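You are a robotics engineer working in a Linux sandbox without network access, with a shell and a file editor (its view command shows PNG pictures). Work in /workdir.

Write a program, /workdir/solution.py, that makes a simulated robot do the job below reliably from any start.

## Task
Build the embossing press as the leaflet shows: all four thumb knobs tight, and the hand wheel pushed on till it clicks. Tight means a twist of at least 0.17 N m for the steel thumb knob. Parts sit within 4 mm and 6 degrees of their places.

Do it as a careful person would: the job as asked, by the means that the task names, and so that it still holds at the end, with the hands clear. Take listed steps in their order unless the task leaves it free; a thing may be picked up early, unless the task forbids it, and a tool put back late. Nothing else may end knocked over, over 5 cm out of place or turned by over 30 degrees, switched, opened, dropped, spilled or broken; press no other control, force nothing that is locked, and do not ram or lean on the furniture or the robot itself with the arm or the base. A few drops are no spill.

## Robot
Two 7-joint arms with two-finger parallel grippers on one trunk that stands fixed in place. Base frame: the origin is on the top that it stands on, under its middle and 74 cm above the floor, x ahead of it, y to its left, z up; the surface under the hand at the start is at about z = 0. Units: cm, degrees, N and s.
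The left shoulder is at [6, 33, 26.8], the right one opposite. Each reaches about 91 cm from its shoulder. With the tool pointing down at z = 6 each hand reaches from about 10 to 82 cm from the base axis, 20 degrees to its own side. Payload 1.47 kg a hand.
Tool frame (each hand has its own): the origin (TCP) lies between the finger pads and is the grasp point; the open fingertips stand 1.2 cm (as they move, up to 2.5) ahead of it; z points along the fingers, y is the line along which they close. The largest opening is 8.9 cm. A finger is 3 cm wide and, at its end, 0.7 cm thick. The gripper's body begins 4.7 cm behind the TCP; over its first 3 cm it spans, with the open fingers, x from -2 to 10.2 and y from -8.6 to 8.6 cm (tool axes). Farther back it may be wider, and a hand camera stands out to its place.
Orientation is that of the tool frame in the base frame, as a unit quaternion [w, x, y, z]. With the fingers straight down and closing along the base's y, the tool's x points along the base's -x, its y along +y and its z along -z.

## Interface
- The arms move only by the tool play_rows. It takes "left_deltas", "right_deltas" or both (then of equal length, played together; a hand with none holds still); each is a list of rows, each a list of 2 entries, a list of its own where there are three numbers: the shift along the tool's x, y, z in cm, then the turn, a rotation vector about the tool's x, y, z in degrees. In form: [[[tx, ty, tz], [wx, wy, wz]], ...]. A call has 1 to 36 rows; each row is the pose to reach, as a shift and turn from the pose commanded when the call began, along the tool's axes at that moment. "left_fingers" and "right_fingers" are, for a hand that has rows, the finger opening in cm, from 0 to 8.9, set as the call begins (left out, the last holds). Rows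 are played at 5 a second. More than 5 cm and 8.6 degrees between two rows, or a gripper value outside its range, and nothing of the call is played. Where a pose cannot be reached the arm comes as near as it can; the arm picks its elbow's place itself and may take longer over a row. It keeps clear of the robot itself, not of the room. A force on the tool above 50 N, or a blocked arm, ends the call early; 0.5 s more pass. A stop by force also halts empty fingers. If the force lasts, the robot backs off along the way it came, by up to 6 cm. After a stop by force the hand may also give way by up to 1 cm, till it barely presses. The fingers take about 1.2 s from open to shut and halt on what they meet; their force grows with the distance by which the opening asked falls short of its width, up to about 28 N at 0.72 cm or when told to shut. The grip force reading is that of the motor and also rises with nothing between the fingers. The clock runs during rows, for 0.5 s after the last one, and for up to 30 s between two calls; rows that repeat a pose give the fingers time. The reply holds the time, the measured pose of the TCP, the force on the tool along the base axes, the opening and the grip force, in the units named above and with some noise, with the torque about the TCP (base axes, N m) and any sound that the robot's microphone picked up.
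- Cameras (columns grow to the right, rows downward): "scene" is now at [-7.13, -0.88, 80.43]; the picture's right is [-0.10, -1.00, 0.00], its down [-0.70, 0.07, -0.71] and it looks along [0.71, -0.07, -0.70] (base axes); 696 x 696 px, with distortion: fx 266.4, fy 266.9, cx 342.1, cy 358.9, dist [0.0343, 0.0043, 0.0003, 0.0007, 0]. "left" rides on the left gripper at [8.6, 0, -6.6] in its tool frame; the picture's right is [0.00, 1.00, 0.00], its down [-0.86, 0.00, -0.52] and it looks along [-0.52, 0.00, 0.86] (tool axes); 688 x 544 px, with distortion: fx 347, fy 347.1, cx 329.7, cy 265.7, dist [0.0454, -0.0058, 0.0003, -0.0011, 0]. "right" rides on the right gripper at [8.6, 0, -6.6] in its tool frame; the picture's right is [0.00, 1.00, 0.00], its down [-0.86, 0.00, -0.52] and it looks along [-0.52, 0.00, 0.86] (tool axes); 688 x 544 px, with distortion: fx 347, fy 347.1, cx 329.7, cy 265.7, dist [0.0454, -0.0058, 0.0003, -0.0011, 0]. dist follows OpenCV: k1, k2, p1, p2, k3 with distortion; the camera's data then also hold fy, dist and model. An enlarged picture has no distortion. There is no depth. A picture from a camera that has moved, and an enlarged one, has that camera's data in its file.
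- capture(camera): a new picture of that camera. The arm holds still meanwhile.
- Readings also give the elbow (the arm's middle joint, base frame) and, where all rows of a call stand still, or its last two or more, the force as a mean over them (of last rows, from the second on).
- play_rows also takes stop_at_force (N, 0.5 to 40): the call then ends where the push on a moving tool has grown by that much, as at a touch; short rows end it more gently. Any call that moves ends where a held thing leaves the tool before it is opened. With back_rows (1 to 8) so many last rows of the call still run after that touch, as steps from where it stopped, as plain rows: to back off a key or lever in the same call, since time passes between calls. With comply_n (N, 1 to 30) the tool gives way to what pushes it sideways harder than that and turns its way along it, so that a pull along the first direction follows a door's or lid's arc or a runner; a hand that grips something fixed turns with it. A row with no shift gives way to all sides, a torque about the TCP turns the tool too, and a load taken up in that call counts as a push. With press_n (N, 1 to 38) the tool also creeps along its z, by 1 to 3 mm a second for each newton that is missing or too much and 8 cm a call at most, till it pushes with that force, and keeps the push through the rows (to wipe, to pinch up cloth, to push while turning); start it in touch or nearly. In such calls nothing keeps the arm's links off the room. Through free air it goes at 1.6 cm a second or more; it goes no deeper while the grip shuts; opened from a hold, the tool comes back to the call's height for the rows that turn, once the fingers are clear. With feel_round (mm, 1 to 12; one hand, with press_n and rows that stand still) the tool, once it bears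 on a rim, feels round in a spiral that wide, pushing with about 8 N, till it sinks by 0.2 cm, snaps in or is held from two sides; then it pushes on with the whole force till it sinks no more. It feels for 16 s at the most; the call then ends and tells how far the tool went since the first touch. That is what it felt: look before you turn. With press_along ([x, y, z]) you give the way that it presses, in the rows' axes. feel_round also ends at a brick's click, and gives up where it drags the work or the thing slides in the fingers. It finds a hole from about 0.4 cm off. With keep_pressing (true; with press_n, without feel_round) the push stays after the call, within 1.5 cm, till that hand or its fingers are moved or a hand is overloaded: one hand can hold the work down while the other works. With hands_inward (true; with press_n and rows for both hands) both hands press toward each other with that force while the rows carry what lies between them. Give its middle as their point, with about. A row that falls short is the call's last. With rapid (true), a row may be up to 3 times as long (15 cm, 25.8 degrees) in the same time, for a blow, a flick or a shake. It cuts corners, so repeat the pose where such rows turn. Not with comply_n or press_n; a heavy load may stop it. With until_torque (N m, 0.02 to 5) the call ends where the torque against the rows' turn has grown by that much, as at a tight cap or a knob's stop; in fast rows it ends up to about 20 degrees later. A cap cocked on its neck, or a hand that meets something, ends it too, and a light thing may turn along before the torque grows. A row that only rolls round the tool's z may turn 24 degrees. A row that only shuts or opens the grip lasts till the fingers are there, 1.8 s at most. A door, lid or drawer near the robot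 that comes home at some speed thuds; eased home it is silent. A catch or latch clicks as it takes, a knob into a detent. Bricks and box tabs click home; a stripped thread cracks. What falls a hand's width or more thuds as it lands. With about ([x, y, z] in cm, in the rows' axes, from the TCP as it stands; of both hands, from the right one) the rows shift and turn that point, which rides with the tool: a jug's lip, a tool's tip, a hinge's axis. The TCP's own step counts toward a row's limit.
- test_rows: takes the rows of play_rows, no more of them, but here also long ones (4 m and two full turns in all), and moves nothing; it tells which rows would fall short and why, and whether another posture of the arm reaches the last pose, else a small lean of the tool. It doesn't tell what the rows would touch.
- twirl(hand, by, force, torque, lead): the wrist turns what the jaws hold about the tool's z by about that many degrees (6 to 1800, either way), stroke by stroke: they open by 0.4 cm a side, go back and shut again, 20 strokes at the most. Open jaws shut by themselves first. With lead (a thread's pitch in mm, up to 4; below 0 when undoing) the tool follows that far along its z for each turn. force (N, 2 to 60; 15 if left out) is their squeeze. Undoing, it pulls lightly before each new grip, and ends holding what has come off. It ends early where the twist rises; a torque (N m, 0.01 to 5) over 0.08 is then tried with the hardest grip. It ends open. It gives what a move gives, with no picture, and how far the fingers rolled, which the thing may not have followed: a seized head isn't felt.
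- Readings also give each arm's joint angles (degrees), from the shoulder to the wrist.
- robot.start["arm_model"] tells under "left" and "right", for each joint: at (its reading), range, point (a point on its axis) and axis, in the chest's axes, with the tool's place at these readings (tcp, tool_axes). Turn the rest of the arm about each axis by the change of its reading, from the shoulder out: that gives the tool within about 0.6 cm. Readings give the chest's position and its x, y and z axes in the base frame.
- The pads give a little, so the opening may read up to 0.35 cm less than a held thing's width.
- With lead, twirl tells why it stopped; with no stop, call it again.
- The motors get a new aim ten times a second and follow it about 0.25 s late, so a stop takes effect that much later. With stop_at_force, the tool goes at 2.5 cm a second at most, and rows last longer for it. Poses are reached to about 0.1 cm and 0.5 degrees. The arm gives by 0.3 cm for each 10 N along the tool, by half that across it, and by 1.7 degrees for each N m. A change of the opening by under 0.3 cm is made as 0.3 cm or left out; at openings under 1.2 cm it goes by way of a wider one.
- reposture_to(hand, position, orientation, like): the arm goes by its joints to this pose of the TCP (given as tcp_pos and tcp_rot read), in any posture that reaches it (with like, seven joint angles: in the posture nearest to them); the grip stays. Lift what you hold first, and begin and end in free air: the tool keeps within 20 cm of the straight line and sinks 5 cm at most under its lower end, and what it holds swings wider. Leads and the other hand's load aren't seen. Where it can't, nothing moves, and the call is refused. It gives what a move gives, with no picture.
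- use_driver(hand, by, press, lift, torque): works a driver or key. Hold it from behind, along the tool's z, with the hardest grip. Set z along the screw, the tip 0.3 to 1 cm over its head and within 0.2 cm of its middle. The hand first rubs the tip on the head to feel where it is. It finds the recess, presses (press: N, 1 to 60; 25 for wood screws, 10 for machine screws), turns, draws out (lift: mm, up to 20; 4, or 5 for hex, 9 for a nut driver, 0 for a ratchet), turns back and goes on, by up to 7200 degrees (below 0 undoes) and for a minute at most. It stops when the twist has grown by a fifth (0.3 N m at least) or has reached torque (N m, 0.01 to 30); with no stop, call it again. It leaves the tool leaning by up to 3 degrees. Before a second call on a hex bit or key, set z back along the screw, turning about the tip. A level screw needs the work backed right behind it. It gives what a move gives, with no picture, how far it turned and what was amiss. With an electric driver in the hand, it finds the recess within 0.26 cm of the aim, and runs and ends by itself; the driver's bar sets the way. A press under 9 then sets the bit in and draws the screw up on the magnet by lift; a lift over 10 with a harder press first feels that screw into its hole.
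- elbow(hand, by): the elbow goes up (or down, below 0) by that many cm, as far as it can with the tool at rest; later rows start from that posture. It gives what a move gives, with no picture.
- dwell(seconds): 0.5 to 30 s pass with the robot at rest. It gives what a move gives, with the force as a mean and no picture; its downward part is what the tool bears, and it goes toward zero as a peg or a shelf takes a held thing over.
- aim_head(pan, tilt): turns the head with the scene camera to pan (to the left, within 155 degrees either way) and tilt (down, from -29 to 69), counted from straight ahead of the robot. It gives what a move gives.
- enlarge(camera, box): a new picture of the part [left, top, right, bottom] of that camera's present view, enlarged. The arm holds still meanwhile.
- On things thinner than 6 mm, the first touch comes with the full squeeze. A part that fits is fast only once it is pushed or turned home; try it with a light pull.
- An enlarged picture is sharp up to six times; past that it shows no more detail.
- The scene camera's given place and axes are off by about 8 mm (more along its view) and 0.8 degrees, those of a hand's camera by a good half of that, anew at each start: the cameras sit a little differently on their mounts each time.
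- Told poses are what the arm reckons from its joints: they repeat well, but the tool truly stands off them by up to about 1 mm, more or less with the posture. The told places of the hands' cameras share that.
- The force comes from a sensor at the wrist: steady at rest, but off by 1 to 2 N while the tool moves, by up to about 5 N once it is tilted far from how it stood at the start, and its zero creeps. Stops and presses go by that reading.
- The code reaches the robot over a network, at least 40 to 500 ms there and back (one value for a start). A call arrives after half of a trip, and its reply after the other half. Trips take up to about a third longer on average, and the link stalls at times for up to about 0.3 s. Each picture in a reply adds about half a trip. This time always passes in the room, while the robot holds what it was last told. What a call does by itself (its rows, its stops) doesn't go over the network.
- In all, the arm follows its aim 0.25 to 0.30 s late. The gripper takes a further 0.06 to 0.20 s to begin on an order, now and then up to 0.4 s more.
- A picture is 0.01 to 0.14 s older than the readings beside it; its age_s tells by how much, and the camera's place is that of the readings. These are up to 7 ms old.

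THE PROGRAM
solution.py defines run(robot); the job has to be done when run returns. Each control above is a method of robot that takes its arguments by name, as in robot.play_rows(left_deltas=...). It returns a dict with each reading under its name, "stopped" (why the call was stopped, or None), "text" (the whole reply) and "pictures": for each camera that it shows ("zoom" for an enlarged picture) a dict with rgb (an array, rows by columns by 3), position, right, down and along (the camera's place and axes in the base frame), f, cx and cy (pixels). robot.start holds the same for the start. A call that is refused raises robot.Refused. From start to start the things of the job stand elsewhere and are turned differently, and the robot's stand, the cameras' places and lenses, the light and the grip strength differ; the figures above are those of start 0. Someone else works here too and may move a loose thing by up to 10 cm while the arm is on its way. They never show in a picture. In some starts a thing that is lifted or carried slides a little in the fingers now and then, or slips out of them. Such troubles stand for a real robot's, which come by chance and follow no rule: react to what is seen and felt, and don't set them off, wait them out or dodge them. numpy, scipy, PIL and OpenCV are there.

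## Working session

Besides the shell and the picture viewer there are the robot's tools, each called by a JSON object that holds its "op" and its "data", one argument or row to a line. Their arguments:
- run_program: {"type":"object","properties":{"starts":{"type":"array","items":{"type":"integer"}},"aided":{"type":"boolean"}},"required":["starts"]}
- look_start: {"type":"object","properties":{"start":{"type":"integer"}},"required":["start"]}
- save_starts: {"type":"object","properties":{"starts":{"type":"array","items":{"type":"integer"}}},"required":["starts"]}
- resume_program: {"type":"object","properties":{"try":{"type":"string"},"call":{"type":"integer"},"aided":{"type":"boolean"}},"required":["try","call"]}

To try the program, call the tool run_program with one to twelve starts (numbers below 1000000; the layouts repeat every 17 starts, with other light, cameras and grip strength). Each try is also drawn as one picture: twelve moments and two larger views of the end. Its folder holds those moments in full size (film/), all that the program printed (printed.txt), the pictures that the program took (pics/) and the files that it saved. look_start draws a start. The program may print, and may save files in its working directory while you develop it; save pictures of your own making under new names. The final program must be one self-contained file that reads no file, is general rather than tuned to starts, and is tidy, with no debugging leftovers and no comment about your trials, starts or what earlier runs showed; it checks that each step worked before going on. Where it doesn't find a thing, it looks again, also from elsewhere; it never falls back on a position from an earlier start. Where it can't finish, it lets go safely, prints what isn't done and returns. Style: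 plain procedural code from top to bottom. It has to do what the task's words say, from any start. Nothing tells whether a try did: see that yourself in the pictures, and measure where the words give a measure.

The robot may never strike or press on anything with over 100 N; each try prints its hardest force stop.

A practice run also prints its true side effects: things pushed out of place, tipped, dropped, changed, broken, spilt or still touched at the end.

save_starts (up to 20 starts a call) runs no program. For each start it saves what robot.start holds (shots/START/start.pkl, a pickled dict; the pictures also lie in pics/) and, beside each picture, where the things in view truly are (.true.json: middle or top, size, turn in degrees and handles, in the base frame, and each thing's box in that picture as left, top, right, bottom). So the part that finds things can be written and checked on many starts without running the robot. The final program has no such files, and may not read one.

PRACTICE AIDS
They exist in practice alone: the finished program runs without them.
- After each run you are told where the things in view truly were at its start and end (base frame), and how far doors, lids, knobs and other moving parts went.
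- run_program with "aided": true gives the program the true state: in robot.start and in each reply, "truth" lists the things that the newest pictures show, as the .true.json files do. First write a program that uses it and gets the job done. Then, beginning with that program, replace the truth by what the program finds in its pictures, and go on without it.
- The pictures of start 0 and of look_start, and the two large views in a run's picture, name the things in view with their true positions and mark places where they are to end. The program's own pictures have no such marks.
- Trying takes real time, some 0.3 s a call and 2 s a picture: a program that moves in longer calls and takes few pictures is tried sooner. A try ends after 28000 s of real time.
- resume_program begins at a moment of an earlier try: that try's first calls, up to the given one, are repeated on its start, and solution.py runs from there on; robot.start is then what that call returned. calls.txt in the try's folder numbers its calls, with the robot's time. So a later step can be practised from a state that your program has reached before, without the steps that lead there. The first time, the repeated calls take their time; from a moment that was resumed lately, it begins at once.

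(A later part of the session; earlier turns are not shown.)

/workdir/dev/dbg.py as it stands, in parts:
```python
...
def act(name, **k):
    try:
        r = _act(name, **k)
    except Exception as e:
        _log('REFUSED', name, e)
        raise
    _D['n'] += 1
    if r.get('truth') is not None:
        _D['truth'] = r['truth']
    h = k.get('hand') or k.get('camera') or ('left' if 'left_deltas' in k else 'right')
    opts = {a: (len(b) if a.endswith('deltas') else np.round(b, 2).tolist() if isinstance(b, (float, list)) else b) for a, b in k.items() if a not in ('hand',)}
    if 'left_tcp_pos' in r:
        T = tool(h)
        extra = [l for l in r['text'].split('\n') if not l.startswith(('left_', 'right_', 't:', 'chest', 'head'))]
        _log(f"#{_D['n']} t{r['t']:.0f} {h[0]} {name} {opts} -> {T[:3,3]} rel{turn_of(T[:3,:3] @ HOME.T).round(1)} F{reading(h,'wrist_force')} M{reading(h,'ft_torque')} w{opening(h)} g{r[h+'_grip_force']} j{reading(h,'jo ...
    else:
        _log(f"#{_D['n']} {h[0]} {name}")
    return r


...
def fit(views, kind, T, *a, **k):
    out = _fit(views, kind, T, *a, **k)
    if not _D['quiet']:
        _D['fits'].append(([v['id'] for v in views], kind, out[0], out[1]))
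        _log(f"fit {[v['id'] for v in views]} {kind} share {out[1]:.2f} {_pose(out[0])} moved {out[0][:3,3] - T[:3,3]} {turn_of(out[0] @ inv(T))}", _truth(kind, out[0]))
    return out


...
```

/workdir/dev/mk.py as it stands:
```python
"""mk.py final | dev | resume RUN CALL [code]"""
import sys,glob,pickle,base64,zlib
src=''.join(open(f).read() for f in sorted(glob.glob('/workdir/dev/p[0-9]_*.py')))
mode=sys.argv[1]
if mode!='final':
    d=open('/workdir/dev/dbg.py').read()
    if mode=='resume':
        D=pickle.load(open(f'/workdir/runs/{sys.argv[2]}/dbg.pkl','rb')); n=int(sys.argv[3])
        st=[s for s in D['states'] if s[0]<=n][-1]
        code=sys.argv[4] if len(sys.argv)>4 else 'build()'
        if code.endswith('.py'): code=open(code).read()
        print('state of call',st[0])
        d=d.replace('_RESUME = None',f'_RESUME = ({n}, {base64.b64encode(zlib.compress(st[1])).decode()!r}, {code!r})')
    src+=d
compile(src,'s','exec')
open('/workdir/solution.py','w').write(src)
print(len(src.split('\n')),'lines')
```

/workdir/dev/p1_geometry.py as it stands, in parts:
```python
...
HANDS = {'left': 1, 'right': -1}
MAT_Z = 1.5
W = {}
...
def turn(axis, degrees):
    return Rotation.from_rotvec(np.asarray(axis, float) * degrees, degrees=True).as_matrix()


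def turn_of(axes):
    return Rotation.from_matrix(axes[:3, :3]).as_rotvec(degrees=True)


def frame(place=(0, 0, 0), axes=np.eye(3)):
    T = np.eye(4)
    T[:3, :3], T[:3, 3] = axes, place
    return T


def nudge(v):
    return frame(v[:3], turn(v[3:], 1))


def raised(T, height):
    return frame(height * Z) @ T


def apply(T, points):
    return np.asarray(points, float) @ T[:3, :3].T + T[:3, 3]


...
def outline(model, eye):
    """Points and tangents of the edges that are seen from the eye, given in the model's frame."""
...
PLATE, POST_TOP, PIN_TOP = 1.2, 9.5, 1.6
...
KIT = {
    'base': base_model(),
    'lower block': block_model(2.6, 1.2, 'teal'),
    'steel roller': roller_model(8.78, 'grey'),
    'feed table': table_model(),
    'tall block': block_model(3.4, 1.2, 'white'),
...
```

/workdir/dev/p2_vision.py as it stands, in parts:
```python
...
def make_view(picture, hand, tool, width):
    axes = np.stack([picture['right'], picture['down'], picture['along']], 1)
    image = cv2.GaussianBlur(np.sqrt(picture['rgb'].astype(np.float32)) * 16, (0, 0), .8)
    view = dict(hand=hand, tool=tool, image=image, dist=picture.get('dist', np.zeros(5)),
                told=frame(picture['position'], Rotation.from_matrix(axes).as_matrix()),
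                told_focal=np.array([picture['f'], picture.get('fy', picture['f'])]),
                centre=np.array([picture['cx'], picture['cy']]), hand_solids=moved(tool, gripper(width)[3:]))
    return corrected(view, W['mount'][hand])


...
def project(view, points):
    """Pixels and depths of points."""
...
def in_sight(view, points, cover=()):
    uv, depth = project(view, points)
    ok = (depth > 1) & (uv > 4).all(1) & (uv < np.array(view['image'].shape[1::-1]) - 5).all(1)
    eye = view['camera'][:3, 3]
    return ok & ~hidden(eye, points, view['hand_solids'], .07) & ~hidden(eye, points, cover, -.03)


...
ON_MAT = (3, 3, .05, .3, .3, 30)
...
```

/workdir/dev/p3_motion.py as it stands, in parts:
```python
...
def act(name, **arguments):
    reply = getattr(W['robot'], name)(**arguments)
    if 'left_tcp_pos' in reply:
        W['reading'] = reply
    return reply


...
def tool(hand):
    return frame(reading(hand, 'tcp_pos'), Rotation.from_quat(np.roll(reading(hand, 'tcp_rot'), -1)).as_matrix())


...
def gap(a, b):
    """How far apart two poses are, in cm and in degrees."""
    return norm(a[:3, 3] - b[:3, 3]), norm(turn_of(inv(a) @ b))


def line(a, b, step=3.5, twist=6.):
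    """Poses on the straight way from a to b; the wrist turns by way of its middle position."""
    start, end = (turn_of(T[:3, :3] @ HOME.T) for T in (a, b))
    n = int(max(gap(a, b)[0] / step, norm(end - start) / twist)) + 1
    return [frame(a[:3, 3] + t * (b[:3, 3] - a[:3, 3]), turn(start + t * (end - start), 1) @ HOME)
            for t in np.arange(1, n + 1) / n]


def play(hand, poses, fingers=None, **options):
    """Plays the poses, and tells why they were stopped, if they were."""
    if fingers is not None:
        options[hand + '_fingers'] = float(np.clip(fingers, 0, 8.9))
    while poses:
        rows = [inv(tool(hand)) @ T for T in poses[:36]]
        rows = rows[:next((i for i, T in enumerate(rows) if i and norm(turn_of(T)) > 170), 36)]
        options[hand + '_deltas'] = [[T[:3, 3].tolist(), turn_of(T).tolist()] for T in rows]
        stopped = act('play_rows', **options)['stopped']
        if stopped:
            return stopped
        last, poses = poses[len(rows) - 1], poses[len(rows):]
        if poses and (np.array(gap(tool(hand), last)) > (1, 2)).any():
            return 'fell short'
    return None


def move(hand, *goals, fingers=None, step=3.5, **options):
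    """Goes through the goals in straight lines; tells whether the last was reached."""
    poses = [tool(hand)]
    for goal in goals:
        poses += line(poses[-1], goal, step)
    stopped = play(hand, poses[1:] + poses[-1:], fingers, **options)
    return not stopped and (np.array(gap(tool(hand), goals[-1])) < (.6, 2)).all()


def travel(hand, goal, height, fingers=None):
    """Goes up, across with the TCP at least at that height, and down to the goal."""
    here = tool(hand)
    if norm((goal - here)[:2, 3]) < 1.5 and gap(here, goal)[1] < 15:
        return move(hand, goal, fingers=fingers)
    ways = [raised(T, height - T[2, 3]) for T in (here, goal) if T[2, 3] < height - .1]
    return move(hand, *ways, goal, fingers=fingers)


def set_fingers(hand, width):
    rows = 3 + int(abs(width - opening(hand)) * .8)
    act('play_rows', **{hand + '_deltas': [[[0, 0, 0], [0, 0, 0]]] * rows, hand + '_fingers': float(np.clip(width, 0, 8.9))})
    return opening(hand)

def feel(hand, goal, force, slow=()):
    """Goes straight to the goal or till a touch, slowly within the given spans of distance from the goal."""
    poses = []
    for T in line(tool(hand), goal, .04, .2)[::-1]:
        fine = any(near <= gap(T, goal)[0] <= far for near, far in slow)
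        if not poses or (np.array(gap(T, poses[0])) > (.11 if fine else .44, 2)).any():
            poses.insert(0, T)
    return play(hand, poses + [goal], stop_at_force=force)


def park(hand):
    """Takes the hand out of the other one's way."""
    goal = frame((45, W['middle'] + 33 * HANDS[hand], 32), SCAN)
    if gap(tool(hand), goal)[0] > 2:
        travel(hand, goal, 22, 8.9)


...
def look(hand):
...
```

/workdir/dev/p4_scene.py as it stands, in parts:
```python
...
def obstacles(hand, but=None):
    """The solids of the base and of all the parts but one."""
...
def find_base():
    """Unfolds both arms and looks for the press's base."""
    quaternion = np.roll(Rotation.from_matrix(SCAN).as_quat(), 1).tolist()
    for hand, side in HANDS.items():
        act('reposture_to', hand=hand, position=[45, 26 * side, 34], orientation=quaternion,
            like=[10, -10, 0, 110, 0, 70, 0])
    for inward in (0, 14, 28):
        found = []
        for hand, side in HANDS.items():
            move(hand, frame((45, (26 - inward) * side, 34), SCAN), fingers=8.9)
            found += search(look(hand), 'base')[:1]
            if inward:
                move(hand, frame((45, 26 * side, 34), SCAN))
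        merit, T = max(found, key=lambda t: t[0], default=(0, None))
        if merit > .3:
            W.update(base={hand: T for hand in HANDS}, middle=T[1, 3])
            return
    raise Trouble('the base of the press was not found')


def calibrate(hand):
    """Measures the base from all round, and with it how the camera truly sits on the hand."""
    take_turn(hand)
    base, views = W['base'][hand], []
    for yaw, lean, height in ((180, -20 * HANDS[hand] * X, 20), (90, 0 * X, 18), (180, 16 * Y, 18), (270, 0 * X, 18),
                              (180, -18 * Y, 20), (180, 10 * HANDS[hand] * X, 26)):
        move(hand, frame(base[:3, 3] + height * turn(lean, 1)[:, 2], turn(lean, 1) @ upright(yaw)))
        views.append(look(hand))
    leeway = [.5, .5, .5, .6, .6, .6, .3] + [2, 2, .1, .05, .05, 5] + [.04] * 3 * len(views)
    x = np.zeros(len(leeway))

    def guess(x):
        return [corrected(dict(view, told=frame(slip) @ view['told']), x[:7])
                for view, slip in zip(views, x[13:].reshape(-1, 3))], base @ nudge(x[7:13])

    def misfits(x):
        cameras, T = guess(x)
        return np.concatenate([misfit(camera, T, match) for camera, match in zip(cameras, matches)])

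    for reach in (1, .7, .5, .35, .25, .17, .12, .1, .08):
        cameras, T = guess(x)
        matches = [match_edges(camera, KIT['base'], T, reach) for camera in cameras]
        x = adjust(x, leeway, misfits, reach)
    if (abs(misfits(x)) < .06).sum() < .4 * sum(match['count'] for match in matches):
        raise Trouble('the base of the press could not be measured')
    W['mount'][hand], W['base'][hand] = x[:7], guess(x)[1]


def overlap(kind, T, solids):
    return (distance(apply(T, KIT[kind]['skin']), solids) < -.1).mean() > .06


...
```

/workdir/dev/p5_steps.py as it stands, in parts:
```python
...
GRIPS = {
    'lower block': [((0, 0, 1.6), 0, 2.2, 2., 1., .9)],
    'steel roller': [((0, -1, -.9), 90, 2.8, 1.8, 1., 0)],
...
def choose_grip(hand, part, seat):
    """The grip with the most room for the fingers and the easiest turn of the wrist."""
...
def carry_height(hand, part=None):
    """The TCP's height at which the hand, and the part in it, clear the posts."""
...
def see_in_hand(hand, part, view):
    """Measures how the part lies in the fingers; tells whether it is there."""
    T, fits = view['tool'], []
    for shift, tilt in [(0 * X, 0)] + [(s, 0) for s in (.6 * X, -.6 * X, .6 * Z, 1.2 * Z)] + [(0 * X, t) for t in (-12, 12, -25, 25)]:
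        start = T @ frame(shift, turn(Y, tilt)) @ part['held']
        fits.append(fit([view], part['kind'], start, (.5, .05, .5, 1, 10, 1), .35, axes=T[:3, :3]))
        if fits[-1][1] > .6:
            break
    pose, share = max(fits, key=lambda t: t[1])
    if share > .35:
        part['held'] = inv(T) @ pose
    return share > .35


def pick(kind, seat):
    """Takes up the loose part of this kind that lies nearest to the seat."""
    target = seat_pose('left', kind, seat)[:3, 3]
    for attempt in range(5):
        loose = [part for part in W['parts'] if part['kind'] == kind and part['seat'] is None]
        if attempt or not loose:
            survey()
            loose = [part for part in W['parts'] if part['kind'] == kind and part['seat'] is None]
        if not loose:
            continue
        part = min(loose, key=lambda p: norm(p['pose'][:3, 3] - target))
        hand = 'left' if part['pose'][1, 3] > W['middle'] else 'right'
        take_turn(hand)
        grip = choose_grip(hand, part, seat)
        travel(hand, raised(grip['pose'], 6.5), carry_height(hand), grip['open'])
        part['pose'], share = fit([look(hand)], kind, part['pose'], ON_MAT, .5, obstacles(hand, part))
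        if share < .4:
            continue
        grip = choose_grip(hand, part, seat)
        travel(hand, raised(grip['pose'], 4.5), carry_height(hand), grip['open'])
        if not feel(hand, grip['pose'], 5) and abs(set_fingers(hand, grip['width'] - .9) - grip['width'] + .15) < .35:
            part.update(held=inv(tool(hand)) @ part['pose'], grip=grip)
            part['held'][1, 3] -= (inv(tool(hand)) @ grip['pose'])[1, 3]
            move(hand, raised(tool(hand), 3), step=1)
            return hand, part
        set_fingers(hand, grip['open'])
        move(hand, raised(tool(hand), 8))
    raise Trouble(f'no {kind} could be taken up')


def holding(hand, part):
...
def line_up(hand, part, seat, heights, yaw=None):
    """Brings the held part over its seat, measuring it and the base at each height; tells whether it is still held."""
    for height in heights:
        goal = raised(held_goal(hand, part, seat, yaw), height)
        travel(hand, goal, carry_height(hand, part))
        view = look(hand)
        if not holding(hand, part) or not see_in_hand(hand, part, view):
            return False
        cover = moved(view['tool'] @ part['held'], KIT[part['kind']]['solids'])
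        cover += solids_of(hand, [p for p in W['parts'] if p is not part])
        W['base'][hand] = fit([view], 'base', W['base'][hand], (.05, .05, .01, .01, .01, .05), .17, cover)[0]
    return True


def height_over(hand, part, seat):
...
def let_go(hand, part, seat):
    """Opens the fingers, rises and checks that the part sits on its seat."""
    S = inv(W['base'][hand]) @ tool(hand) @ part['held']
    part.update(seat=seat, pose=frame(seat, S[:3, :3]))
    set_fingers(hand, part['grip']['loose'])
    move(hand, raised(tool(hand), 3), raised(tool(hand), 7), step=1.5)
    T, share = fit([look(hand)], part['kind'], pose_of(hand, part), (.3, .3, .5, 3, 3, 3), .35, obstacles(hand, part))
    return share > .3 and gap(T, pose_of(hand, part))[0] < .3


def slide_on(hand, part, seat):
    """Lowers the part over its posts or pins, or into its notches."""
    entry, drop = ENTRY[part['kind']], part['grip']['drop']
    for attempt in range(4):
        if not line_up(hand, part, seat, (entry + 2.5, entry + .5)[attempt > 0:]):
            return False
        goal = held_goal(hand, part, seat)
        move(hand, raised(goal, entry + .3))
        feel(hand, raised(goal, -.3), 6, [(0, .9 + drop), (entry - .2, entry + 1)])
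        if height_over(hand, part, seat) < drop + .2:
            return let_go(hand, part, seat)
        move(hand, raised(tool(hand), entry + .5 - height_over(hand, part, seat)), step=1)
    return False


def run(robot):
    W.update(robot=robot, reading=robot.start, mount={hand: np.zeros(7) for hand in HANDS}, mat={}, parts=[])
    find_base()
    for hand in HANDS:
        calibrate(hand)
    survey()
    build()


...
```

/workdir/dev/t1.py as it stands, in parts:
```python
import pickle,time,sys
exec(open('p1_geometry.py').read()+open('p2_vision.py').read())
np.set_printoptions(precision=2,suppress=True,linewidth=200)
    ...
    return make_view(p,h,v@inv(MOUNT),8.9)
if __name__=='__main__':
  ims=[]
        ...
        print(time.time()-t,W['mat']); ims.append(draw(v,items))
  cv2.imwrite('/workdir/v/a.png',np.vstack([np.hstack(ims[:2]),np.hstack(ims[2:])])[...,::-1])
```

```bash
cd /workdir; grep -E "^ *#(50|55|70) " runs/008_start0/log.txt | cut -c200-; ls runs/008_start0/pics | tr '\n' ' '; cat > dev/ov.py <<'E'
"""ov.py RUN cols [crop] ids... : overlays of logged fits on the pictures of those calls"""
import sys,pickle,glob,os
from PIL import Image
_d='/workdir/dev/'
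exec(open(_d+'p1_geometry.py').read()+open(_d+'p2_vision.py').read())
np.set_printoptions(precision=2,suppress=True,linewidth=200)
def draw(view,items,up=1):
    im=cv2.resize(np.clip((view['image']/16)**2,0,255).astype(np.uint8),None,fx=up,fy=up,interpolation=cv2.INTER_CUBIC)
    for k,T in items:
        p,t=outline(KIT[k],apply(inv(T),view['camera'][:3,3])); p=apply(T,p); p=p[in_sight(view,p)] if len(p) else p
        for u in (project(view,p)[0]+.5)*up-.5: cv2.circle(im,(int(round(u[0]*16)),int(round(u[1]*16))),12,(255,255,0) if k!='base' else (255,80,80),-1,cv2.LINE_AA,4)
    return im
_C={}
def dbg(run):
    if run not in _C: _C[run]=pickle.load(open(f'/workdir/runs/{run}/dbg.pkl','rb'))
    return _C[run]
def load(run,i):
    D=dbg(run); v=D['views'][i]
    fs=sorted(glob.glob(f'/workdir/runs/{run}/pics/*_{v["hand"]}.png')+glob.glob(f'/workdir/runs/{run}/pics/*_zoom.png'))
    import json
    def same(f):
        j=json.load(open(f[:-4]+'.json')); return norm(np.array(j['position'])-v['picture']['position'])<.005 and abs(j['f']-v['picture']['f'])<.1 and abs(j.get('age_s',0)-v['picture'].get('age_s',0))<1e-4
    f=min([f for f in fs if same(f)],key=lambda f:abs(int(os.path.basename(f).split('_')[0])-i))
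    W.setdefault('mount',{})[v['hand']]=v['mount']; W.setdefault('mat',{})
    o=make_view(dict(v['picture'],rgb=np.array(Image.open(f).convert('RGB'))),v['hand'],v['tool'],v['width']); o['id']=i
    return o
def state(run,n):
    W.update(pickle.loads([s for s in dbg(run)['states'] if s[0]<=n][-1][1]))
def sheet(ims,cols,out='/workdir/v/a.png'):
    ims=list(ims)+[0*ims[0]]*(-len(ims)%cols)
    cv2.imwrite(out,np.vstack([np.hstack(ims[i:i+cols]) for i in range(0,len(ims),cols)])[...,::-1])
if __name__=='__main__':
    run,cols=sys.argv[1],int(sys.argv[2]); a=sys.argv[3:]; ims=[]
    crop='crop' in a; raw='raw' in a
    for i in [int(x) for x in a if x.isdigit()]:
        v=load(run,i); best={}
        for ids,k,T,s in dbg(run)['fits']:
            if i in ids and s>=best.get(k,(0,0))[1]: best[k]=(T,s)
        im=draw(v,[] if raw else [(k,T) for k,(T,s) in best.items()],2 if crop else 1)
        if crop: im=im[400:944,316:1004].copy()
        cv2.putText(im,f'{i} '+' '.join(f'{k} {s:.2f}' for k,(T,s) in best.items()),(5,20),0,.6,(255,255,255),2); ims.append(im)
    sheet(ims,cols)
E
python3 dev/ov.py 008_start0 2 40 48 58 60
```

```text
.  56.] stopped in row 12 (right hand): the force on the tool changed by as much as was asked; the commanded pose now lies on the row's line, as far along as the tool got right joints allow a turn about the tool's z of: [130.0, -210.0] | stopped in row 12 (right hand): the force on the tool changed by as much as was asked; the commanded pose now lies on the row's line, as far along as the tool got
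7.  55.] stopped in row 32 (right hand): the force on the tool changed by as much as was asked; the commanded pose now lies on the row's line, as far along as the tool got right joints allow a turn about the tool's z of: [140.0, -250.0] | stopped in row 32 (right hand): the force on the tool changed by as much as was asked; the commanded pose now lies on the row's line, as far along as the tool got
] stopped in row 12 (right hand): the force on the tool changed by as much as was asked; the commanded pose now lies on the row's line, as far along as the tool got right joints allow a turn about the tool's z of: [140.0, -240.0] | stopped in row 12 (right hand): the force on the tool changed by as much as was asked; the commanded pose now lies on the row's line, as far along as the tool got
000_left.json 000_left.png 000_right.json 000_right.png 000_scene.json 000_scene.png 005_left.json 005_left.png 007_right.json 007_right.png 011_left.json 011_left.png 014_left.json 014_left.png 016_left.json 016_left.png 019_left.json 019_left.png 021_left.json 021_left.png 024_left.json 024_left.png 028_right.json 028_right.png 030_right.json 030_right.png 033_right.json 033_right.png 035_right.json 035_right.png 038_right.json 038_right.png 040_right.json 040_right.png 044_left.json 044_left.png 048_right.json 048_right.png 051_right.json 051_right.png 058_right.json 058_right.png 061_right.json 061_right.png 067_right.json 067_right.png 073_right.json 073_right.png 076_right.json 076_right.png 083_right.json 083_right.png 085_right.json 085_right.png 092_right.json 092_right.png 098_right.json 098_right.png 103_right.json 103_right.png 
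```

View /workdir/v/a.png

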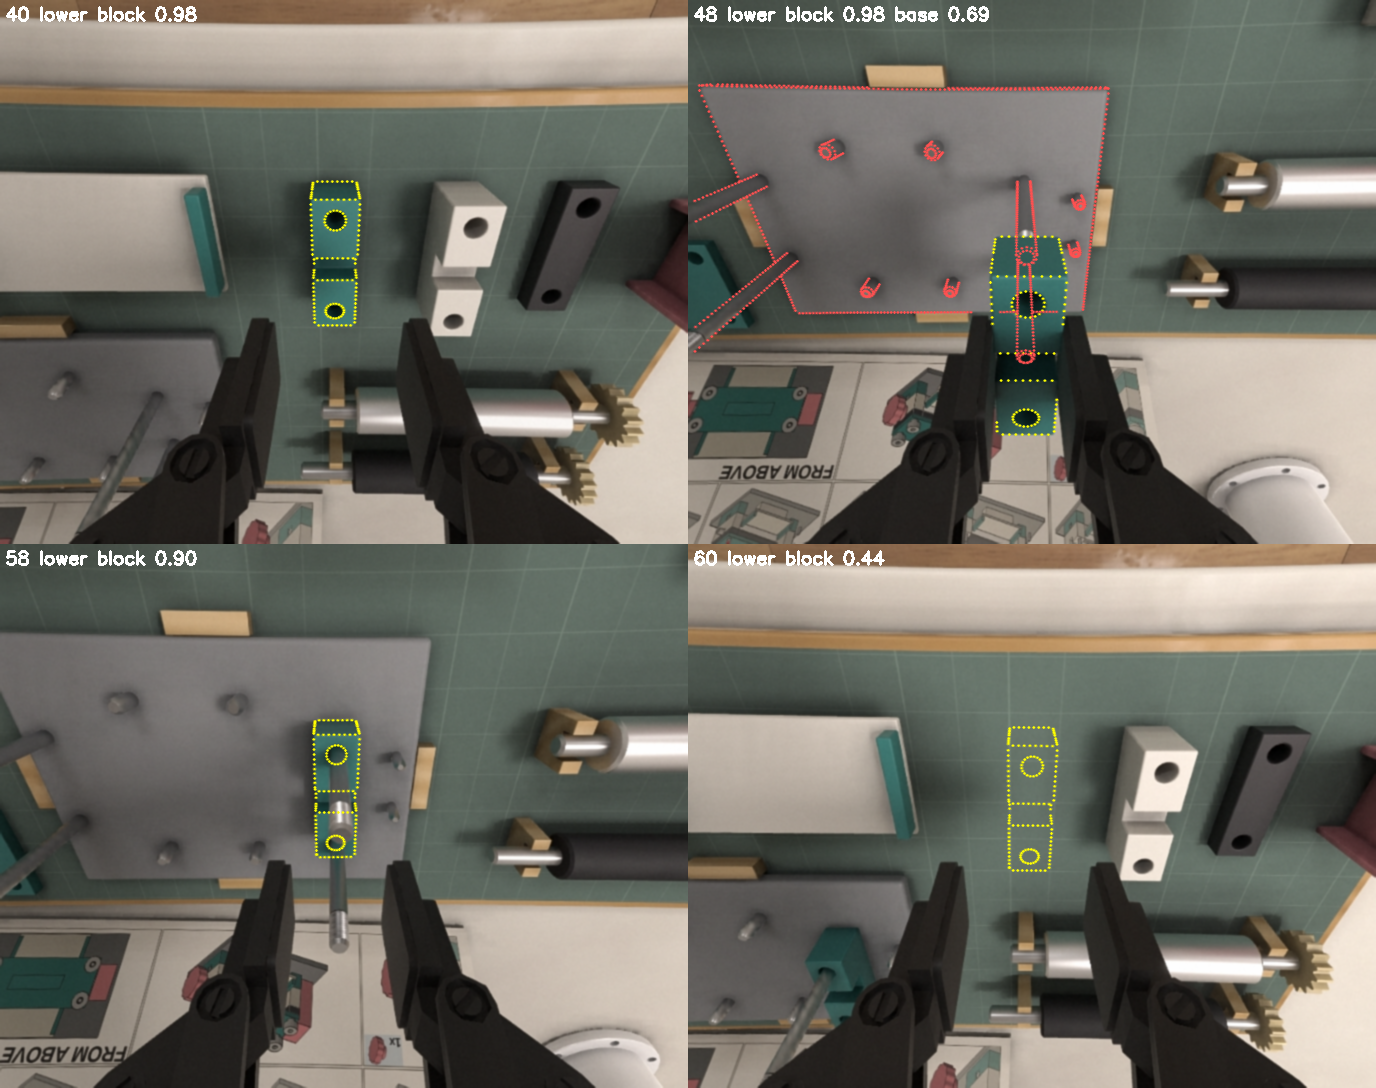

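```bash
cd /workdir; ls runs/008_start0/film; python3 dev/ov.py 008_start0 2 raw 60 66; cp v/a.png v/b.png; cat runs/008_start0/printed.txt | tail -5
```

```text
00_0s.png
01_14s.png
02_29s.png
03_42s.png
04_58s.png
05_69s.png
06_80s.png
07_92s.png
08_108s.png
09_120s.png
10_135s.png
11_150s.png
  File "solution.py", line 871, in build
    raise Trouble(f'the {kind} did not go on')
<run_path>.Trouble: the lower block did not go on

calls 83 real 167 cpu 15
```

View /workdir/runs/008_start0/film.png

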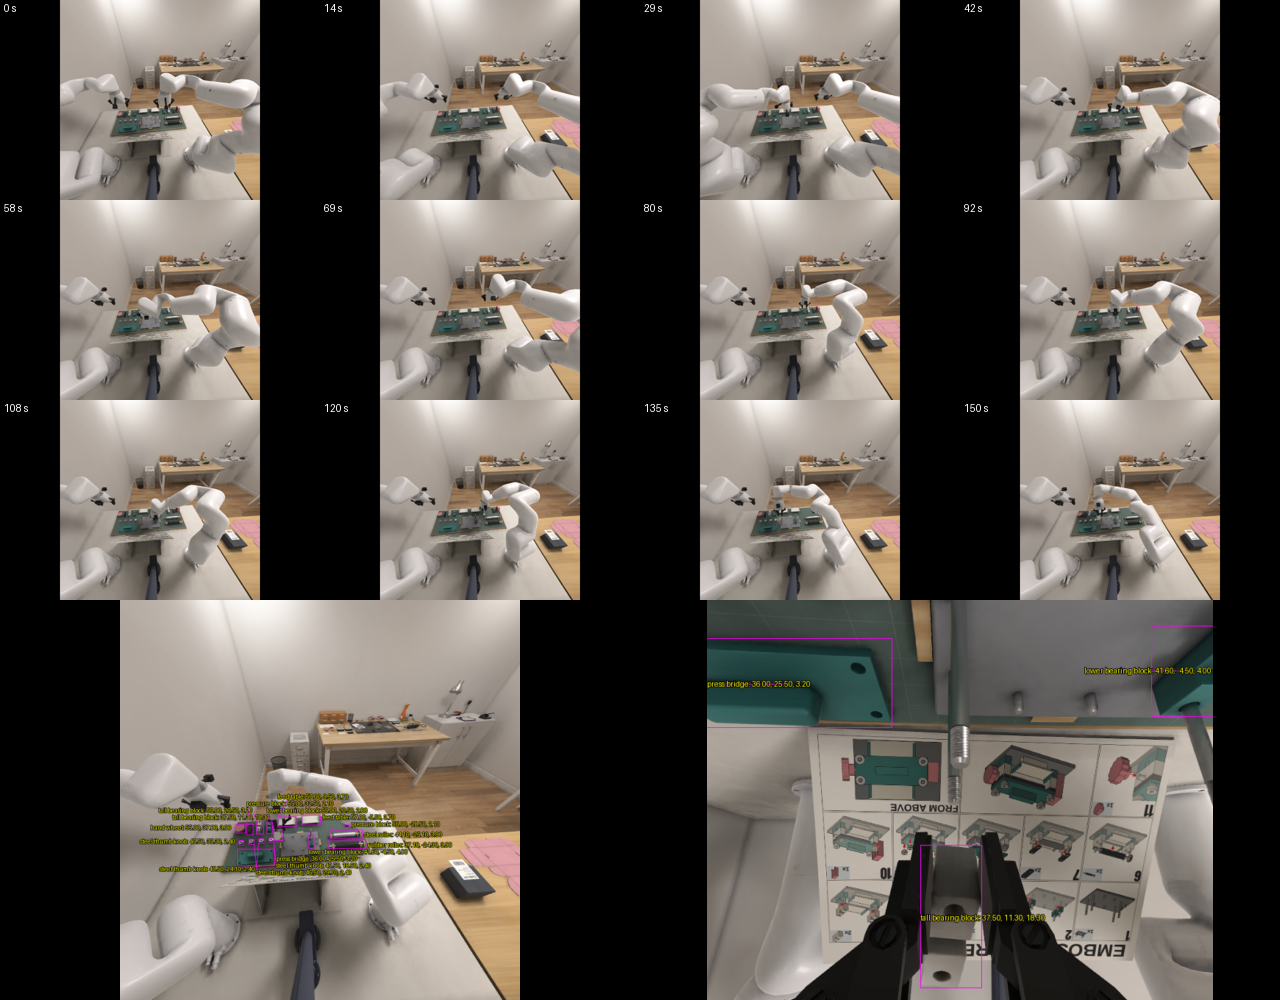

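View /workdir/v/b.png

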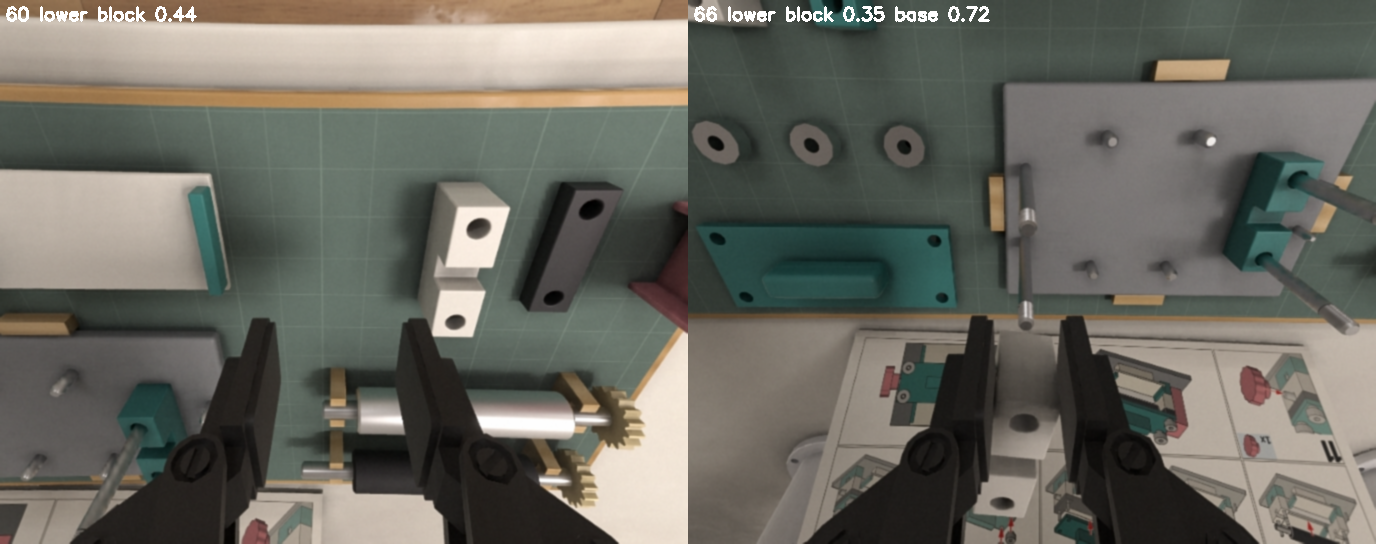

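```bash
cd /workdir/dev; python3 - <<'E'
s=open('p3_motion.py').read()
old=s[s.index("def play("):s.index("def move(")]
new='''def settle(hand, aim):
    """Keeps track of the pose that the arm was last told: the measured one wanders about it."""
    error = inv(aim) @ tool(hand)
    error = np.append(error[:3, 3], turn_of(error))
    W['aim'][hand] = aim @ nudge(error * np.where(abs(error) > [.25] * 3 + [1] * 3, 1, .2))


def play(hand, poses, fingers=None, **options):
    """Plays the poses, and tells why they were stopped, if they were."""
    if fingers is not None:
        options[hand + '_fingers'] = float(np.clip(fingers, 0, 8.9))
    while poses:
        rows = [inv(W['aim'][hand]) @ T for T in poses[:36]]
        rows = rows[:next((i for i, T in enumerate(rows) if i and norm(turn_of(T)) > 170), 36)]
        options[hand + '_deltas'] = [[T[:3, 3].tolist(), turn_of(T).tolist()] for T in rows]
        stopped = act('play_rows', **options)['stopped']
        last, poses = poses[len(rows) - 1], poses[len(rows):]
        settle(hand, last)
        if stopped or (poses and not near(tool(hand), last, 1, 2)):
            return stopped or 'fell short'
    return None


'''
s=s.replace(old,new)
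s=s.replace('''def line(a''','''def near(a, b, cm, degrees):
    return bool((np.array(gap(a, b)) < (cm, degrees)).all())


def line(a''')
s=s.replace("    poses = [tool(hand)]\n","    poses = [W['aim'][hand]]\n")
s=s.replace("(np.array(gap(tool(hand), goals[-1])) < (.6, 2)).all()","near(tool(hand), goals[-1], .6, 2)")
s=s.replace("    here = tool(hand)\n    if norm((goal","    here = W['aim'][hand]\n    if norm((goal")
s=s.replace('''    for T in line(tool(hand), goal, .04, .2)[::-1]:
        fine = any(near <= gap(T, goal)[0] <= far for near, far in slow)
        if not poses or (np.array(gap(T, poses[0])) > (.11 if fine else .44, 2)).any():''','''    for T in line(W['aim'][hand], goal, .04, .2)[::-1]:
        fine = any(least <= gap(T, goal)[0] <= most for least, most in slow)
        if not poses or not near(T, poses[0], .13 if fine else .44, 2):''')
s=s.replace('''def park(''','''def rise(hand, height, **options):
    return move(hand, raised(W['aim'][hand], height), **options)


def park(''')
open('p3_motion.py','w').write(s)

s=open('p4_scene.py').read()
s=s.replace("""            like=[10, -10, 0, 110, 0, 70, 0])
""","""            like=[10, -10, 0, 110, 0, 70, 0])
        W['aim'][hand] = tool(hand)
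""")
s=s.replace("[2, 2, .1, .05, .05, 5]","[2, 2, .01, .001, .001, 5]")
s=s.replace("W.update(base={hand: T for hand in HANDS}, middle=T[1, 3])","T = frame((*T[:2, 3], MAT_Z + PLATE), turn(Z, turn_of(T)[2]))\n            W.update(base={hand: T for hand in HANDS}, middle=T[1, 3])")
s=s.replace("solids) < -.1).mean() > .06","solids) < .15).mean() > .3")
open('p4_scene.py','w').write(s)

s=open('p5_steps.py').read()
s=s.replace("[((0, 0, 1.6), 0, 2.2, 2., 1., .9)]","[((0, 0, 1.7), 0, 2.2, 2., 1., .75)]")
s=s.replace("""        if share < .4:
            continue
        grip = choose_grip(hand, part, seat)
        travel(hand, raised(grip['pose'], 4.5), carry_height(hand), grip['open'])
        if not feel(hand, grip['pose'], 5) and abs(set_fingers(hand, grip['width'] - .9) - grip['width'] + .15) < .35:
            part.update(held=inv(tool(hand)) @ part['pose'], grip=grip)
            part['held'][1, 3] -= (inv(tool(hand)) @ grip['pose'])[1, 3]
            move(hand, raised(tool(hand), 3), step=1)
            return hand, part
        set_fingers(hand, grip['open'])
        move(hand, raised(tool(hand), 8))
""","""        if share < .55:
            continue
        part['grip'] = grip = choose_grip(hand, part, seat)
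        travel(hand, raised(grip['pose'], 4.5), carry_height(hand), grip['open'])
        if not feel(hand, grip['pose'], 5):
            T, share = fit([look(hand)], kind, part['pose'], ON_MAT, .35, obstacles(hand, part))
            if share > .5 and near(T, part['pose'], .3, 5):
                set_fingers(hand, grip['width'] - .9)
                if holding(hand, part):
                    part['held'] = inv(grip['pose']) @ part['pose']
                    rise(hand, 3, step=1)
                    return hand, part
                set_fingers(hand, grip['open'])
        rise(hand, 8)
""")
s=s.replace("if fits[-1][1] > .6:","if fits[-1][1] > .7:").replace("share > .35","share > .45")
s=s.replace("    move(hand, raised(tool(hand), 3), raised(tool(hand), 7), step=1.5)\n","    rise(hand, 7, step=1.5)\n")
s=s.replace("""        move(hand, raised(goal, entry + .3))
        feel(hand, raised(goal, -.3), 6, [(0, .9 + drop), (entry - .2, entry + 1)])
        if height_over(hand, part, seat) < drop + .2:
            return let_go(hand, part, seat)
        move(hand, raised(tool(hand), entry + .5 - height_over(hand, part, seat)), step=1)
""","""        move(hand, raised(goal, entry + .4))
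        end = drop or -.3
        feel(hand, raised(goal, end), 6, [(0, .8), (entry - end - .4, 99)])
        if height_over(hand, part, seat) < drop + .25:
            return let_go(hand, part, seat)
        rise(hand, entry + .5 - height_over(hand, part, seat), step=1)
""")
s=s.replace("mat={}, parts=[])","mat={}, parts=[], aim={})")
s=s.replace("(.05, .05, .01, .01, .01, .05)","(.03, .03, .003, .001, .001, .02)")
open('p5_steps.py','w').write(s)

s=open('dbg.py').read()
s=s.replace("""not l.startswith(('left_', 'right_', 't:', 'chest', 'head'))]""","""not l.startswith(('left', 'right', 't:', 'chest', 'head'))]
        if name == 'play_rows' and h + '_deltas' in k and h in W['aim']:
            e = k[h + '_deltas'][-1]; E = W['aim'][h] @ nudge(np.r_[e[0], e[1]])
            extra.insert(0, f'e{T[:3,3] - E[:3,3]}')""")
s=s.replace(""", r['stopped'] or '', ' | '.join(extra)[:400])""",""", ' | '.join(extra).replace('the force on the tool changed by as much as was asked; the commanded pose now lies on the row\\'s line, as far along as the tool got', 'FORCE')[:700])""")
s=s.replace("""' + '; '.join(f"{p['kind']} {p['pose'][:3,3].round(1)} {turn_of(p['pose']).round()}" for""","XX") 
s=s.replace("""a not in ('hand',)}""","""a not in ('hand',)}
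    opts = ' '.join(f'{a.split("_")[-1]}={b}' for a, b in opts.items())""")
s=s.replace("{name} {opts} ->","{name.replace('play_rows', '')} {opts} ->")
open('dbg.py','w').write(s)
E
python3 mk.py dev
```

```text
1033 lines
```

{"op": "run_program", "data": {
  "starts": [0],
  "aided": true
}}

```text
start 0: the program ran to its end; ended at 118 s after 67 calls; force stops 0; side effects: ep low0 is still touched; picture: runs/009_start0/film.png
truly, at the start (base frame, cm): lower bearing block middle [55.0, -16.5, 2.8], turned 90.0 degrees; tall bearing block middle [55.0, -22.5, 3.2], turned 90.0 degrees; pressure block middle [55.0, -28.5, 2.1], turned 90.0 degrees; feed table middle [57.0, -5.5, 3.7], turned 90.0 degrees; lower bearing block middle [55.0, 20.5, 2.8], turned 90.0 degrees; tall bearing block middle [55.0, 26.5, 3.2], turned 90.0 degrees; pressure block middle [55.0, 32.5, 2.1], turned 90.0 degrees; feed table middle [57.0, 9.5, 3.7], turned 90.0 degrees; steel roller middle [44.1, -25.2, 3.9], turned 180.0 degrees; rubber roller middle [37.1, -24.4, 3.9], turned 180.0 degrees; press bridge middle [36.0, 25.5, 3.2], turned 90.0 degrees; gear guard middle [55.0, -34.5, 5.5], turned 90.0 degrees; steel thumb knob middle [45.5, 18.5, 2.4], turned 90.0 degrees; steel thumb knob middle [45.5, 24.1, 2.4], turned 90.0 degrees; steel thumb knob middle [45.5, 29.7, 2.4], turned 90.0 degrees; steel thumb knob middle [45.5, 35.3, 2.4], turned 90.0 degrees
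truly, at the end (base frame, cm): lower bearing block middle [41.6, -4.5, 14.0], turned 90.0 degrees; tall bearing block middle [55.0, -22.5, 3.2], turned 90.0 degrees; pressure block middle [55.0, -28.5, 2.1], turned 90.0 degrees; feed table middle [57.0, -5.5, 3.7], turned 90.0 degrees; lower bearing block middle [55.0, 20.5, 2.8], turned 90.0 degrees; tall bearing block middle [55.0, 26.5, 3.2], turned 90.0 degrees; pressure block middle [55.0, 32.5, 2.1], turned 90.0 degrees; feed table middle [57.0, 9.5, 3.7], turned 90.0 degrees; steel roller middle [44.1, -25.1, 3.9], turned 180.0 degrees; rubber roller middle [37.1, -24.3, 3.9], turned 180.0 degrees; press bridge middle [36.0, 25.5, 3.2], turned 90.0 degrees; gear guard middle [55.0, -34.5, 5.5], turned 90.0 degrees; steel thumb knob middle [45.5, 18.5, 2.4], turned 90.0 degrees; steel thumb knob middle [45.5, 24.1, 2.4], turned 90.0 degrees; steel thumb knob middle [45.5, 29.7, 2.4], turned 90.0 degrees; steel thumb knob middle [45.5, 35.3, 2.4], turned 90.0 degrees
Traceback (most recent call last):
  File "solution.py", line 1024, in run
    _run(robot)
    ~~~~^^^^^^^
  File "solution.py", line 879, in run
    build()
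    ~~~~~^^
  File "solution.py", line 891, in build
    raise Trouble(f'the {kind} did not go on')
<run_path>.Trouble: the lower block did not go on

calls 67 real 137 cpu 15
```

```bash
cd /workdir; grep -E "< calib|< take" runs/009_start0/log.txt; sed -n '/> pick/,$p' runs/009_start0/log.txt | sed 's/ el\[[^]]*\]//' | cut -c1-260 | head -70
```

```text
< calibrate [ 0.2  -0.1   0.14 -0.18  0.05 -0.22 -0.41] base [41.59  3.12  2.7 ] r[-0.   -0.    0.28]
< calibrate [-0.28 -0.14 -0.1  -0.23 -0.1  -0.05 -0.31] base [41.56  3.23  2.7 ] r[-0.   -0.    0.03]
< take_stock True bridge [36.1 25.4  1.6] [0. 0. 0.]; feed table [57.  -5.5  1.5] [-0. -0.  0.]; feed table [57.2  9.4  1.6] [-0. -0.  0.]; hand wheel [55.2 38.   1.5] [-0.  0. 30.]; lower block [ 55.1 -16.5   1.5] [ 0. -0. -0.]; pressure block [55.1 32.5  1.5] [-0. -0.  0.]; thumb knob [45.5 35.3  1.5] [-0. -0. 24.]; thumb knob [45.6 29.7  1.5] [ 0.  0. 24.]; thumb knob [45.6 24.   1.5] [ 0.  0. 25.]; tall block [55.1 26.4  1.5] [-0.  0.  0.]; pressure block [ 55.1 -28.5   1.5] [ 0. -0.  0.]; lower block [55.2 20.4  1.5] [-0. -0.  0.]; rubber roller [ 37.1 -24.6   3.9] [0. 0. 0.]; tall block [ 55.  -22.5   1.5] [-0.  0.  0.]; thumb knob [45.6 18.4  1.5] [-0.  0. -2.]; steel roller [ 44.1 -24.5   3.9] [-0.  0. -0.]; gear guard [ 55.  -34.6   1.5] [ 0.  0. -0.]
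> pick lower block ((0, -7.8, 0),) STATE 38
  #39 t81 r  fingers=4.2 deltas=9 -> [ 55.12 -16.52  12.19] rel[ 0.2 -0.  -0.2] F[ 0.   0.3 -0.1] M[-0.04  0.    0.  ] w4.2 g0.1 j[ 19  16   0 115   0  49  18] e[ 0.05 -0.03  0.  ]
  #40 r capture
  fit [40] lower block share 0.97 [ 55.01 -16.47   1.53] r[0.15 0.03 0.27] moved [-0.06  0.01  0.03] [0.   0.1  0.37] err[0.01 0.02 0.03] true yaw 90.0 tilt 0
  #41 t82 r  fingers=4.2 deltas=2 -> [ 55.03 -16.46  10.21] rel[ 0.2 -0.   0.3] F[-0.1  0.6  0.2] M[-0.08 -0.02  0.01] w4.2 g0.0 j[ 19  18   0 116   0  46  18] e[ 0.02  0.02 -0.01]
  #42 t85 r  force=5 deltas=11 -> [ 55.04 -16.49   5.72] rel[ 0.2 -0.   0.3] F[0.  0.3 0.1] M[-0.04 -0.01  0.01] w4.2 g0.0 j[ 19  23   0 117   0  40  18] e[ 0.03 -0.01 -0.  ]
  #43 r capture
  fit [43] lower block share 1.00 [ 55.02 -16.45   1.56] r[0.16 0.21 0.15] moved [0.01 0.02 0.03] [ 0.01  0.17 -0.12] err[0.03 0.05 0.06] true yaw 90.0 tilt 0
  #44 t88 r  deltas=5 fingers=1.3 -> [ 55.04 -16.48   5.73] rel[ 0.2 -0.   0.3] F[0.1 0.4 0.2] M[-0.06 -0.03  0.  ] w2.21 g23.6 j[ 19  23   0 117   0  40  18] e[0.02 0.   0.01]
  #45 t89 r  deltas=5 -> [ 54.97 -16.51   8.73] rel[ 0.2 -0.   0.3] F[-0.1  0.5 -0.5] M[-0.06 -0.01 -0.01] w2.21 g23.9 j[ 19  20   0 117   0  44  18] e[-0.05 -0.03  0.01]
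< pick right room 1.48 held [0.  0.  4.2] r[180.  -0.  -0.]
> slide_on lower block
  > line_up lower block
    #46 t92 r  deltas=10 -> [41.51 -4.56 18.88] rel[ 0.2 -0.   0.3] F[ 0.1  0.4 -0.4] M[-0.04  0.02  0.  ] w2.21 g24.0 j[ 29   0  10 124   0  56  38] e[-0.05  0.01 -0.01]
    #47 r capture
    > see_in_hand 
      fit [47] lower block share 0.98 [41.49 -4.53 14.71] r[-0.2   0.47  0.31] moved [-0.02  0.01  0.03] [-0.43  0.47 -0.03] err[-0.    0.07  0.11] true yaw 90.0 tilt 0
    < see_in_hand True held [-0.02 -0.01  4.17] r[179.57   0.05   0.74]
    fit [47] base share 0.68 [41.55  3.25  2.7 ] r[-0.   -0.    0.02] moved [-0.01  0.02 -0.  ] [ 0.    0.   -0.01] 
    #48 t93 r  deltas=2 -> [41.54 -4.59 16.79] rel[ 0.1 -0.6 -0.2] F[ 0.1  0.3 -0.6] M[-0.04  0.01  0.  ] w2.21 g23.2 j[ 29   1  10 126   0  52  39] e[ 0.   -0.   -0.08]
    #49 r capture
    > see_in_hand 
      fit [49] lower block share 0.96 [41.53 -4.54 12.61] r[-0.35 -0.06 -0.16] moved [-0.03  0.03 -0.01] [-0.05  0.04  0.11] err[0.02 0.07 0.01] true yaw 90.0 tilt 1
    < see_in_hand True held [-0.06 -0.04  4.18] r[179.53  -0.12   0.8 ]
    fit [49] base share 0.71 [41.55  3.26  2.7 ] r[-0.   -0.    0.01] moved [ 0.01  0.01 -0.  ] [ 0.   -0.   -0.01] 
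  < line_up True
  #50 t95 r  deltas=2 -> [41.55 -4.56 16.72] rel[ 0.2 -0.6 -0.2] F[ 0.2  0.4 -0.4] M[-0.05  0.02  0.  ] w2.21 g23.8 j[ 29   1  10 126  -1  52  39] e[-0.02  0.06 -0.06]
  #51 t97 r  force=6 deltas=27 -> [41.6  -4.58 14.72] rel[ 0.1 -0.6 -0.2] F[-0.6  0.4 -0.4] M[-0.07  0.01  0.01] w2.21 g23.9 j[ 29   3  10 128  -1  49  40] e[0.03 0.04 7.09] | stopped in row 10 (right hand): FORCE
  #52 t99 r  deltas=4 -> [41.58 -4.59 16.95] rel[ 0.2 -0.6 -0.2] F[-0.2  0.4 -0.6] M[-0.06 -0.03  0.  ] w2.21 g24.3 j[ 29   1  10 126   0  52  39] e[0.05 0.07 0.07]
  > line_up lower block
    #53 t100 r  deltas=2 -> [41.68 -4.51 16.87] rel[ 0.6 -0.7 -0.2] F[-0.1  0.1 -0.6] M[-0.03 -0.02  0.  ] w2.21 g23.6 j[ 29   1  10 126   0  52  39] e[ 0.11  0.11 -0.01]
    #54 r capture
    > see_in_hand 
      fit [54] lower block share 0.98 [41.68 -4.45 12.71] r[ 0.25  0.21 -0.14] moved [ 0.   -0.03  0.02] [0.14 0.39 0.01] err[-0.02  0.04  0.01] true yaw 90.0 tilt 0
    < see_in_hand True held [-0.05 -0.02  4.16] r[179.67  -0.13   1.41]
    fit [54] base share 0.67 [41.57  3.25  2.7 ] r[-0.   -0.    0.01] moved [ 0.01 -0.01 -0.  ] [ 0.    0.   -0.01] 
  < line_up True
  #55 t101 r  deltas=2 -> [41.56 -4.51 16.78] rel[ 0.6 -0.6 -0.2] F[-0.1  0.5 -0.7] M[-0.06 -0.02  0.  ] w2.21 g23.7 j[ 29   1  10 127   0  52  39] e[0.   0.08 0.03]
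  #56 t104 r  force=6 deltas=27 -> [41.6  -4.54 14.78] rel[ 0.5 -0.9 -0.2] F[-0.4  0.   0.3] M[-0.07  0.    0.01] w2.21 g24.1 j[ 29   3  10 128  -1  48  40] e[0.04 0.05 7.18] | stopped in row 10 (right hand): FORCE
  #57 t105 r  deltas=4 -> [41.65 -4.57 16.9 ] rel[ 0.5 -1.  -0.2] F[ 0.   0.4 -0.7] M[-0.06  0.    0.  ] w2.21 g23.2 j[ 29   1  10 127   0  52  39] e[0.17 0.04 0.05]
  > line_up lower block
    #58 t106 r  deltas=2 -> [41.62 -4.57 16.86] rel[ 0.5 -1.  -0.2] F[ 0.1  0.2 -0.7] M[-0.03  0.02  0.  ] w2.21 g23.9 j[ 29   1  10 127   0  52  39] e[0.06 0.02 0.01]
    #59 r capture
    > see_in_hand 
      fit [59] lower block share 0.99 [41.63 -4.52 12.69] r[ 0.17  0.12 -0.11] moved [-0.02 -0.   -0.02] [0.04 0.26 0.03] err[0.03 0.08 0.09] true yaw 90.0 tilt 0
    < see_in_hand True held [-0.07 -0.02  4.17] r[179.7   -0.18   1.81]
    fit [59] base share 0.71 [41.56  3.24  2.7 ] r[-0. -0.  0.] moved [-0.01 -0.01 -0.  ] [ 0.  0. -0.] 
  < line_up True
  #60 t107 r  deltas=2 -> [41.63 -4.52 16.75] rel[ 0.1 -1.   0.3] F[ 0.2  0.4 -0.5] M[-0.05  0.04  0.01] w2.21 g23.2 j[ 29   1  10 126  -1  52  39] e[ 0.09  0.08 -0.02]
  #61 t110 r  force=6 deltas=27 -> [41.6  -4.51 14.76] rel[ 0.1 -0.9  0.3] F[-0.2  0.2  0.4] M[-0.07  0.03  0.  ] w2.21 g24.0 j[ 29   3  10 128  -1  48  40] e[0.06 0.09 7.14] | stopped in row 10 (right hand): FORCE
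  #62 t112 r  deltas=4 -> [41.65 -4.54 16.9 ] rel[ 0.1 -1.   0.3] F[ 0.1  0.3 -0.5] M[-0.04  0.01 -0.01] w2.21 g23.8 j[ 29   1  10 126  -1  52  39] e[0.21 0.07 0.03]
  > line_up lower block
    #63 t112 r  deltas=2 -> [41.63 -4.54 16.86] rel[ 0.1 -0.9 -0.2] F[-0.3  0.3 -0.6] M[-0.05 -0.04 -0.01] w2.21 g23.7 j[ 29   1  10 126  -1  52  40] e[ 0.09  0.06 -0.01]
    #64 r capture
    > see_in_hand 
      fit [64] lower block share 0.99 [41.64 -4.54 12.69] r[-0.18  0.31 -0.1 ] moved [ 0.01 -0.02  0.01] [-0.01  0.07  0.01] err[0.05 0.07 0.09] true yaw 90.0 tilt 0
    < see_in_hand True held [-0.06  0.    4.17] r[179.69  -0.2    1.92]
    fit [64] base share 0.69 [41.55  3.24  2.7 ] r[-0. -0.  0.] moved [-0.01 -0.   -0.  ] [ 0. -0. -0.] 
  < line_up True
  #65 t114 r  deltas=2 -> [41.62 -4.6  16.72] rel[ 0.5 -1.5 -0.2] F[ 0.1  0.5 -0.4] M[-0.06  0.02 -0.01] w2.21 g24.0 j[ 29   0  10 127  -1  51  40] e[ 0.11 -0.02 -0.04]
  #66 t116 r  force=6 deltas=27 -> [41.59 -4.53 14.76] rel[ 0.5 -1.3 -0.2] F[-0.3  0.3  0.5] M[-0.08  0.02  0.01] w2.21 g23.8 j[ 28   2  10 128  -1  48  40] e[0.08 0.05 7.15] | stopped in row 10 (right hand): FORCE
  #67 t118 r  deltas=4 -> [41.58 -4.56 16.89] rel[ 0.5 -1.3 -0.2] F[ 0.2  0.6 -0.5] M[-0.09  0.03  0.  ] w2.21 g23.4 j[ 28   0  10 127  -1  51  39] e[0.17 0.04 0.03]
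< slide_on False
Traceback (most recent call last):
  File "solution.py", line 1024, in run
    _run(robot)
    ~~~~^^^^^^^
  File "solution.py", line 879, in run
    build()
    ~~~~~^^
```

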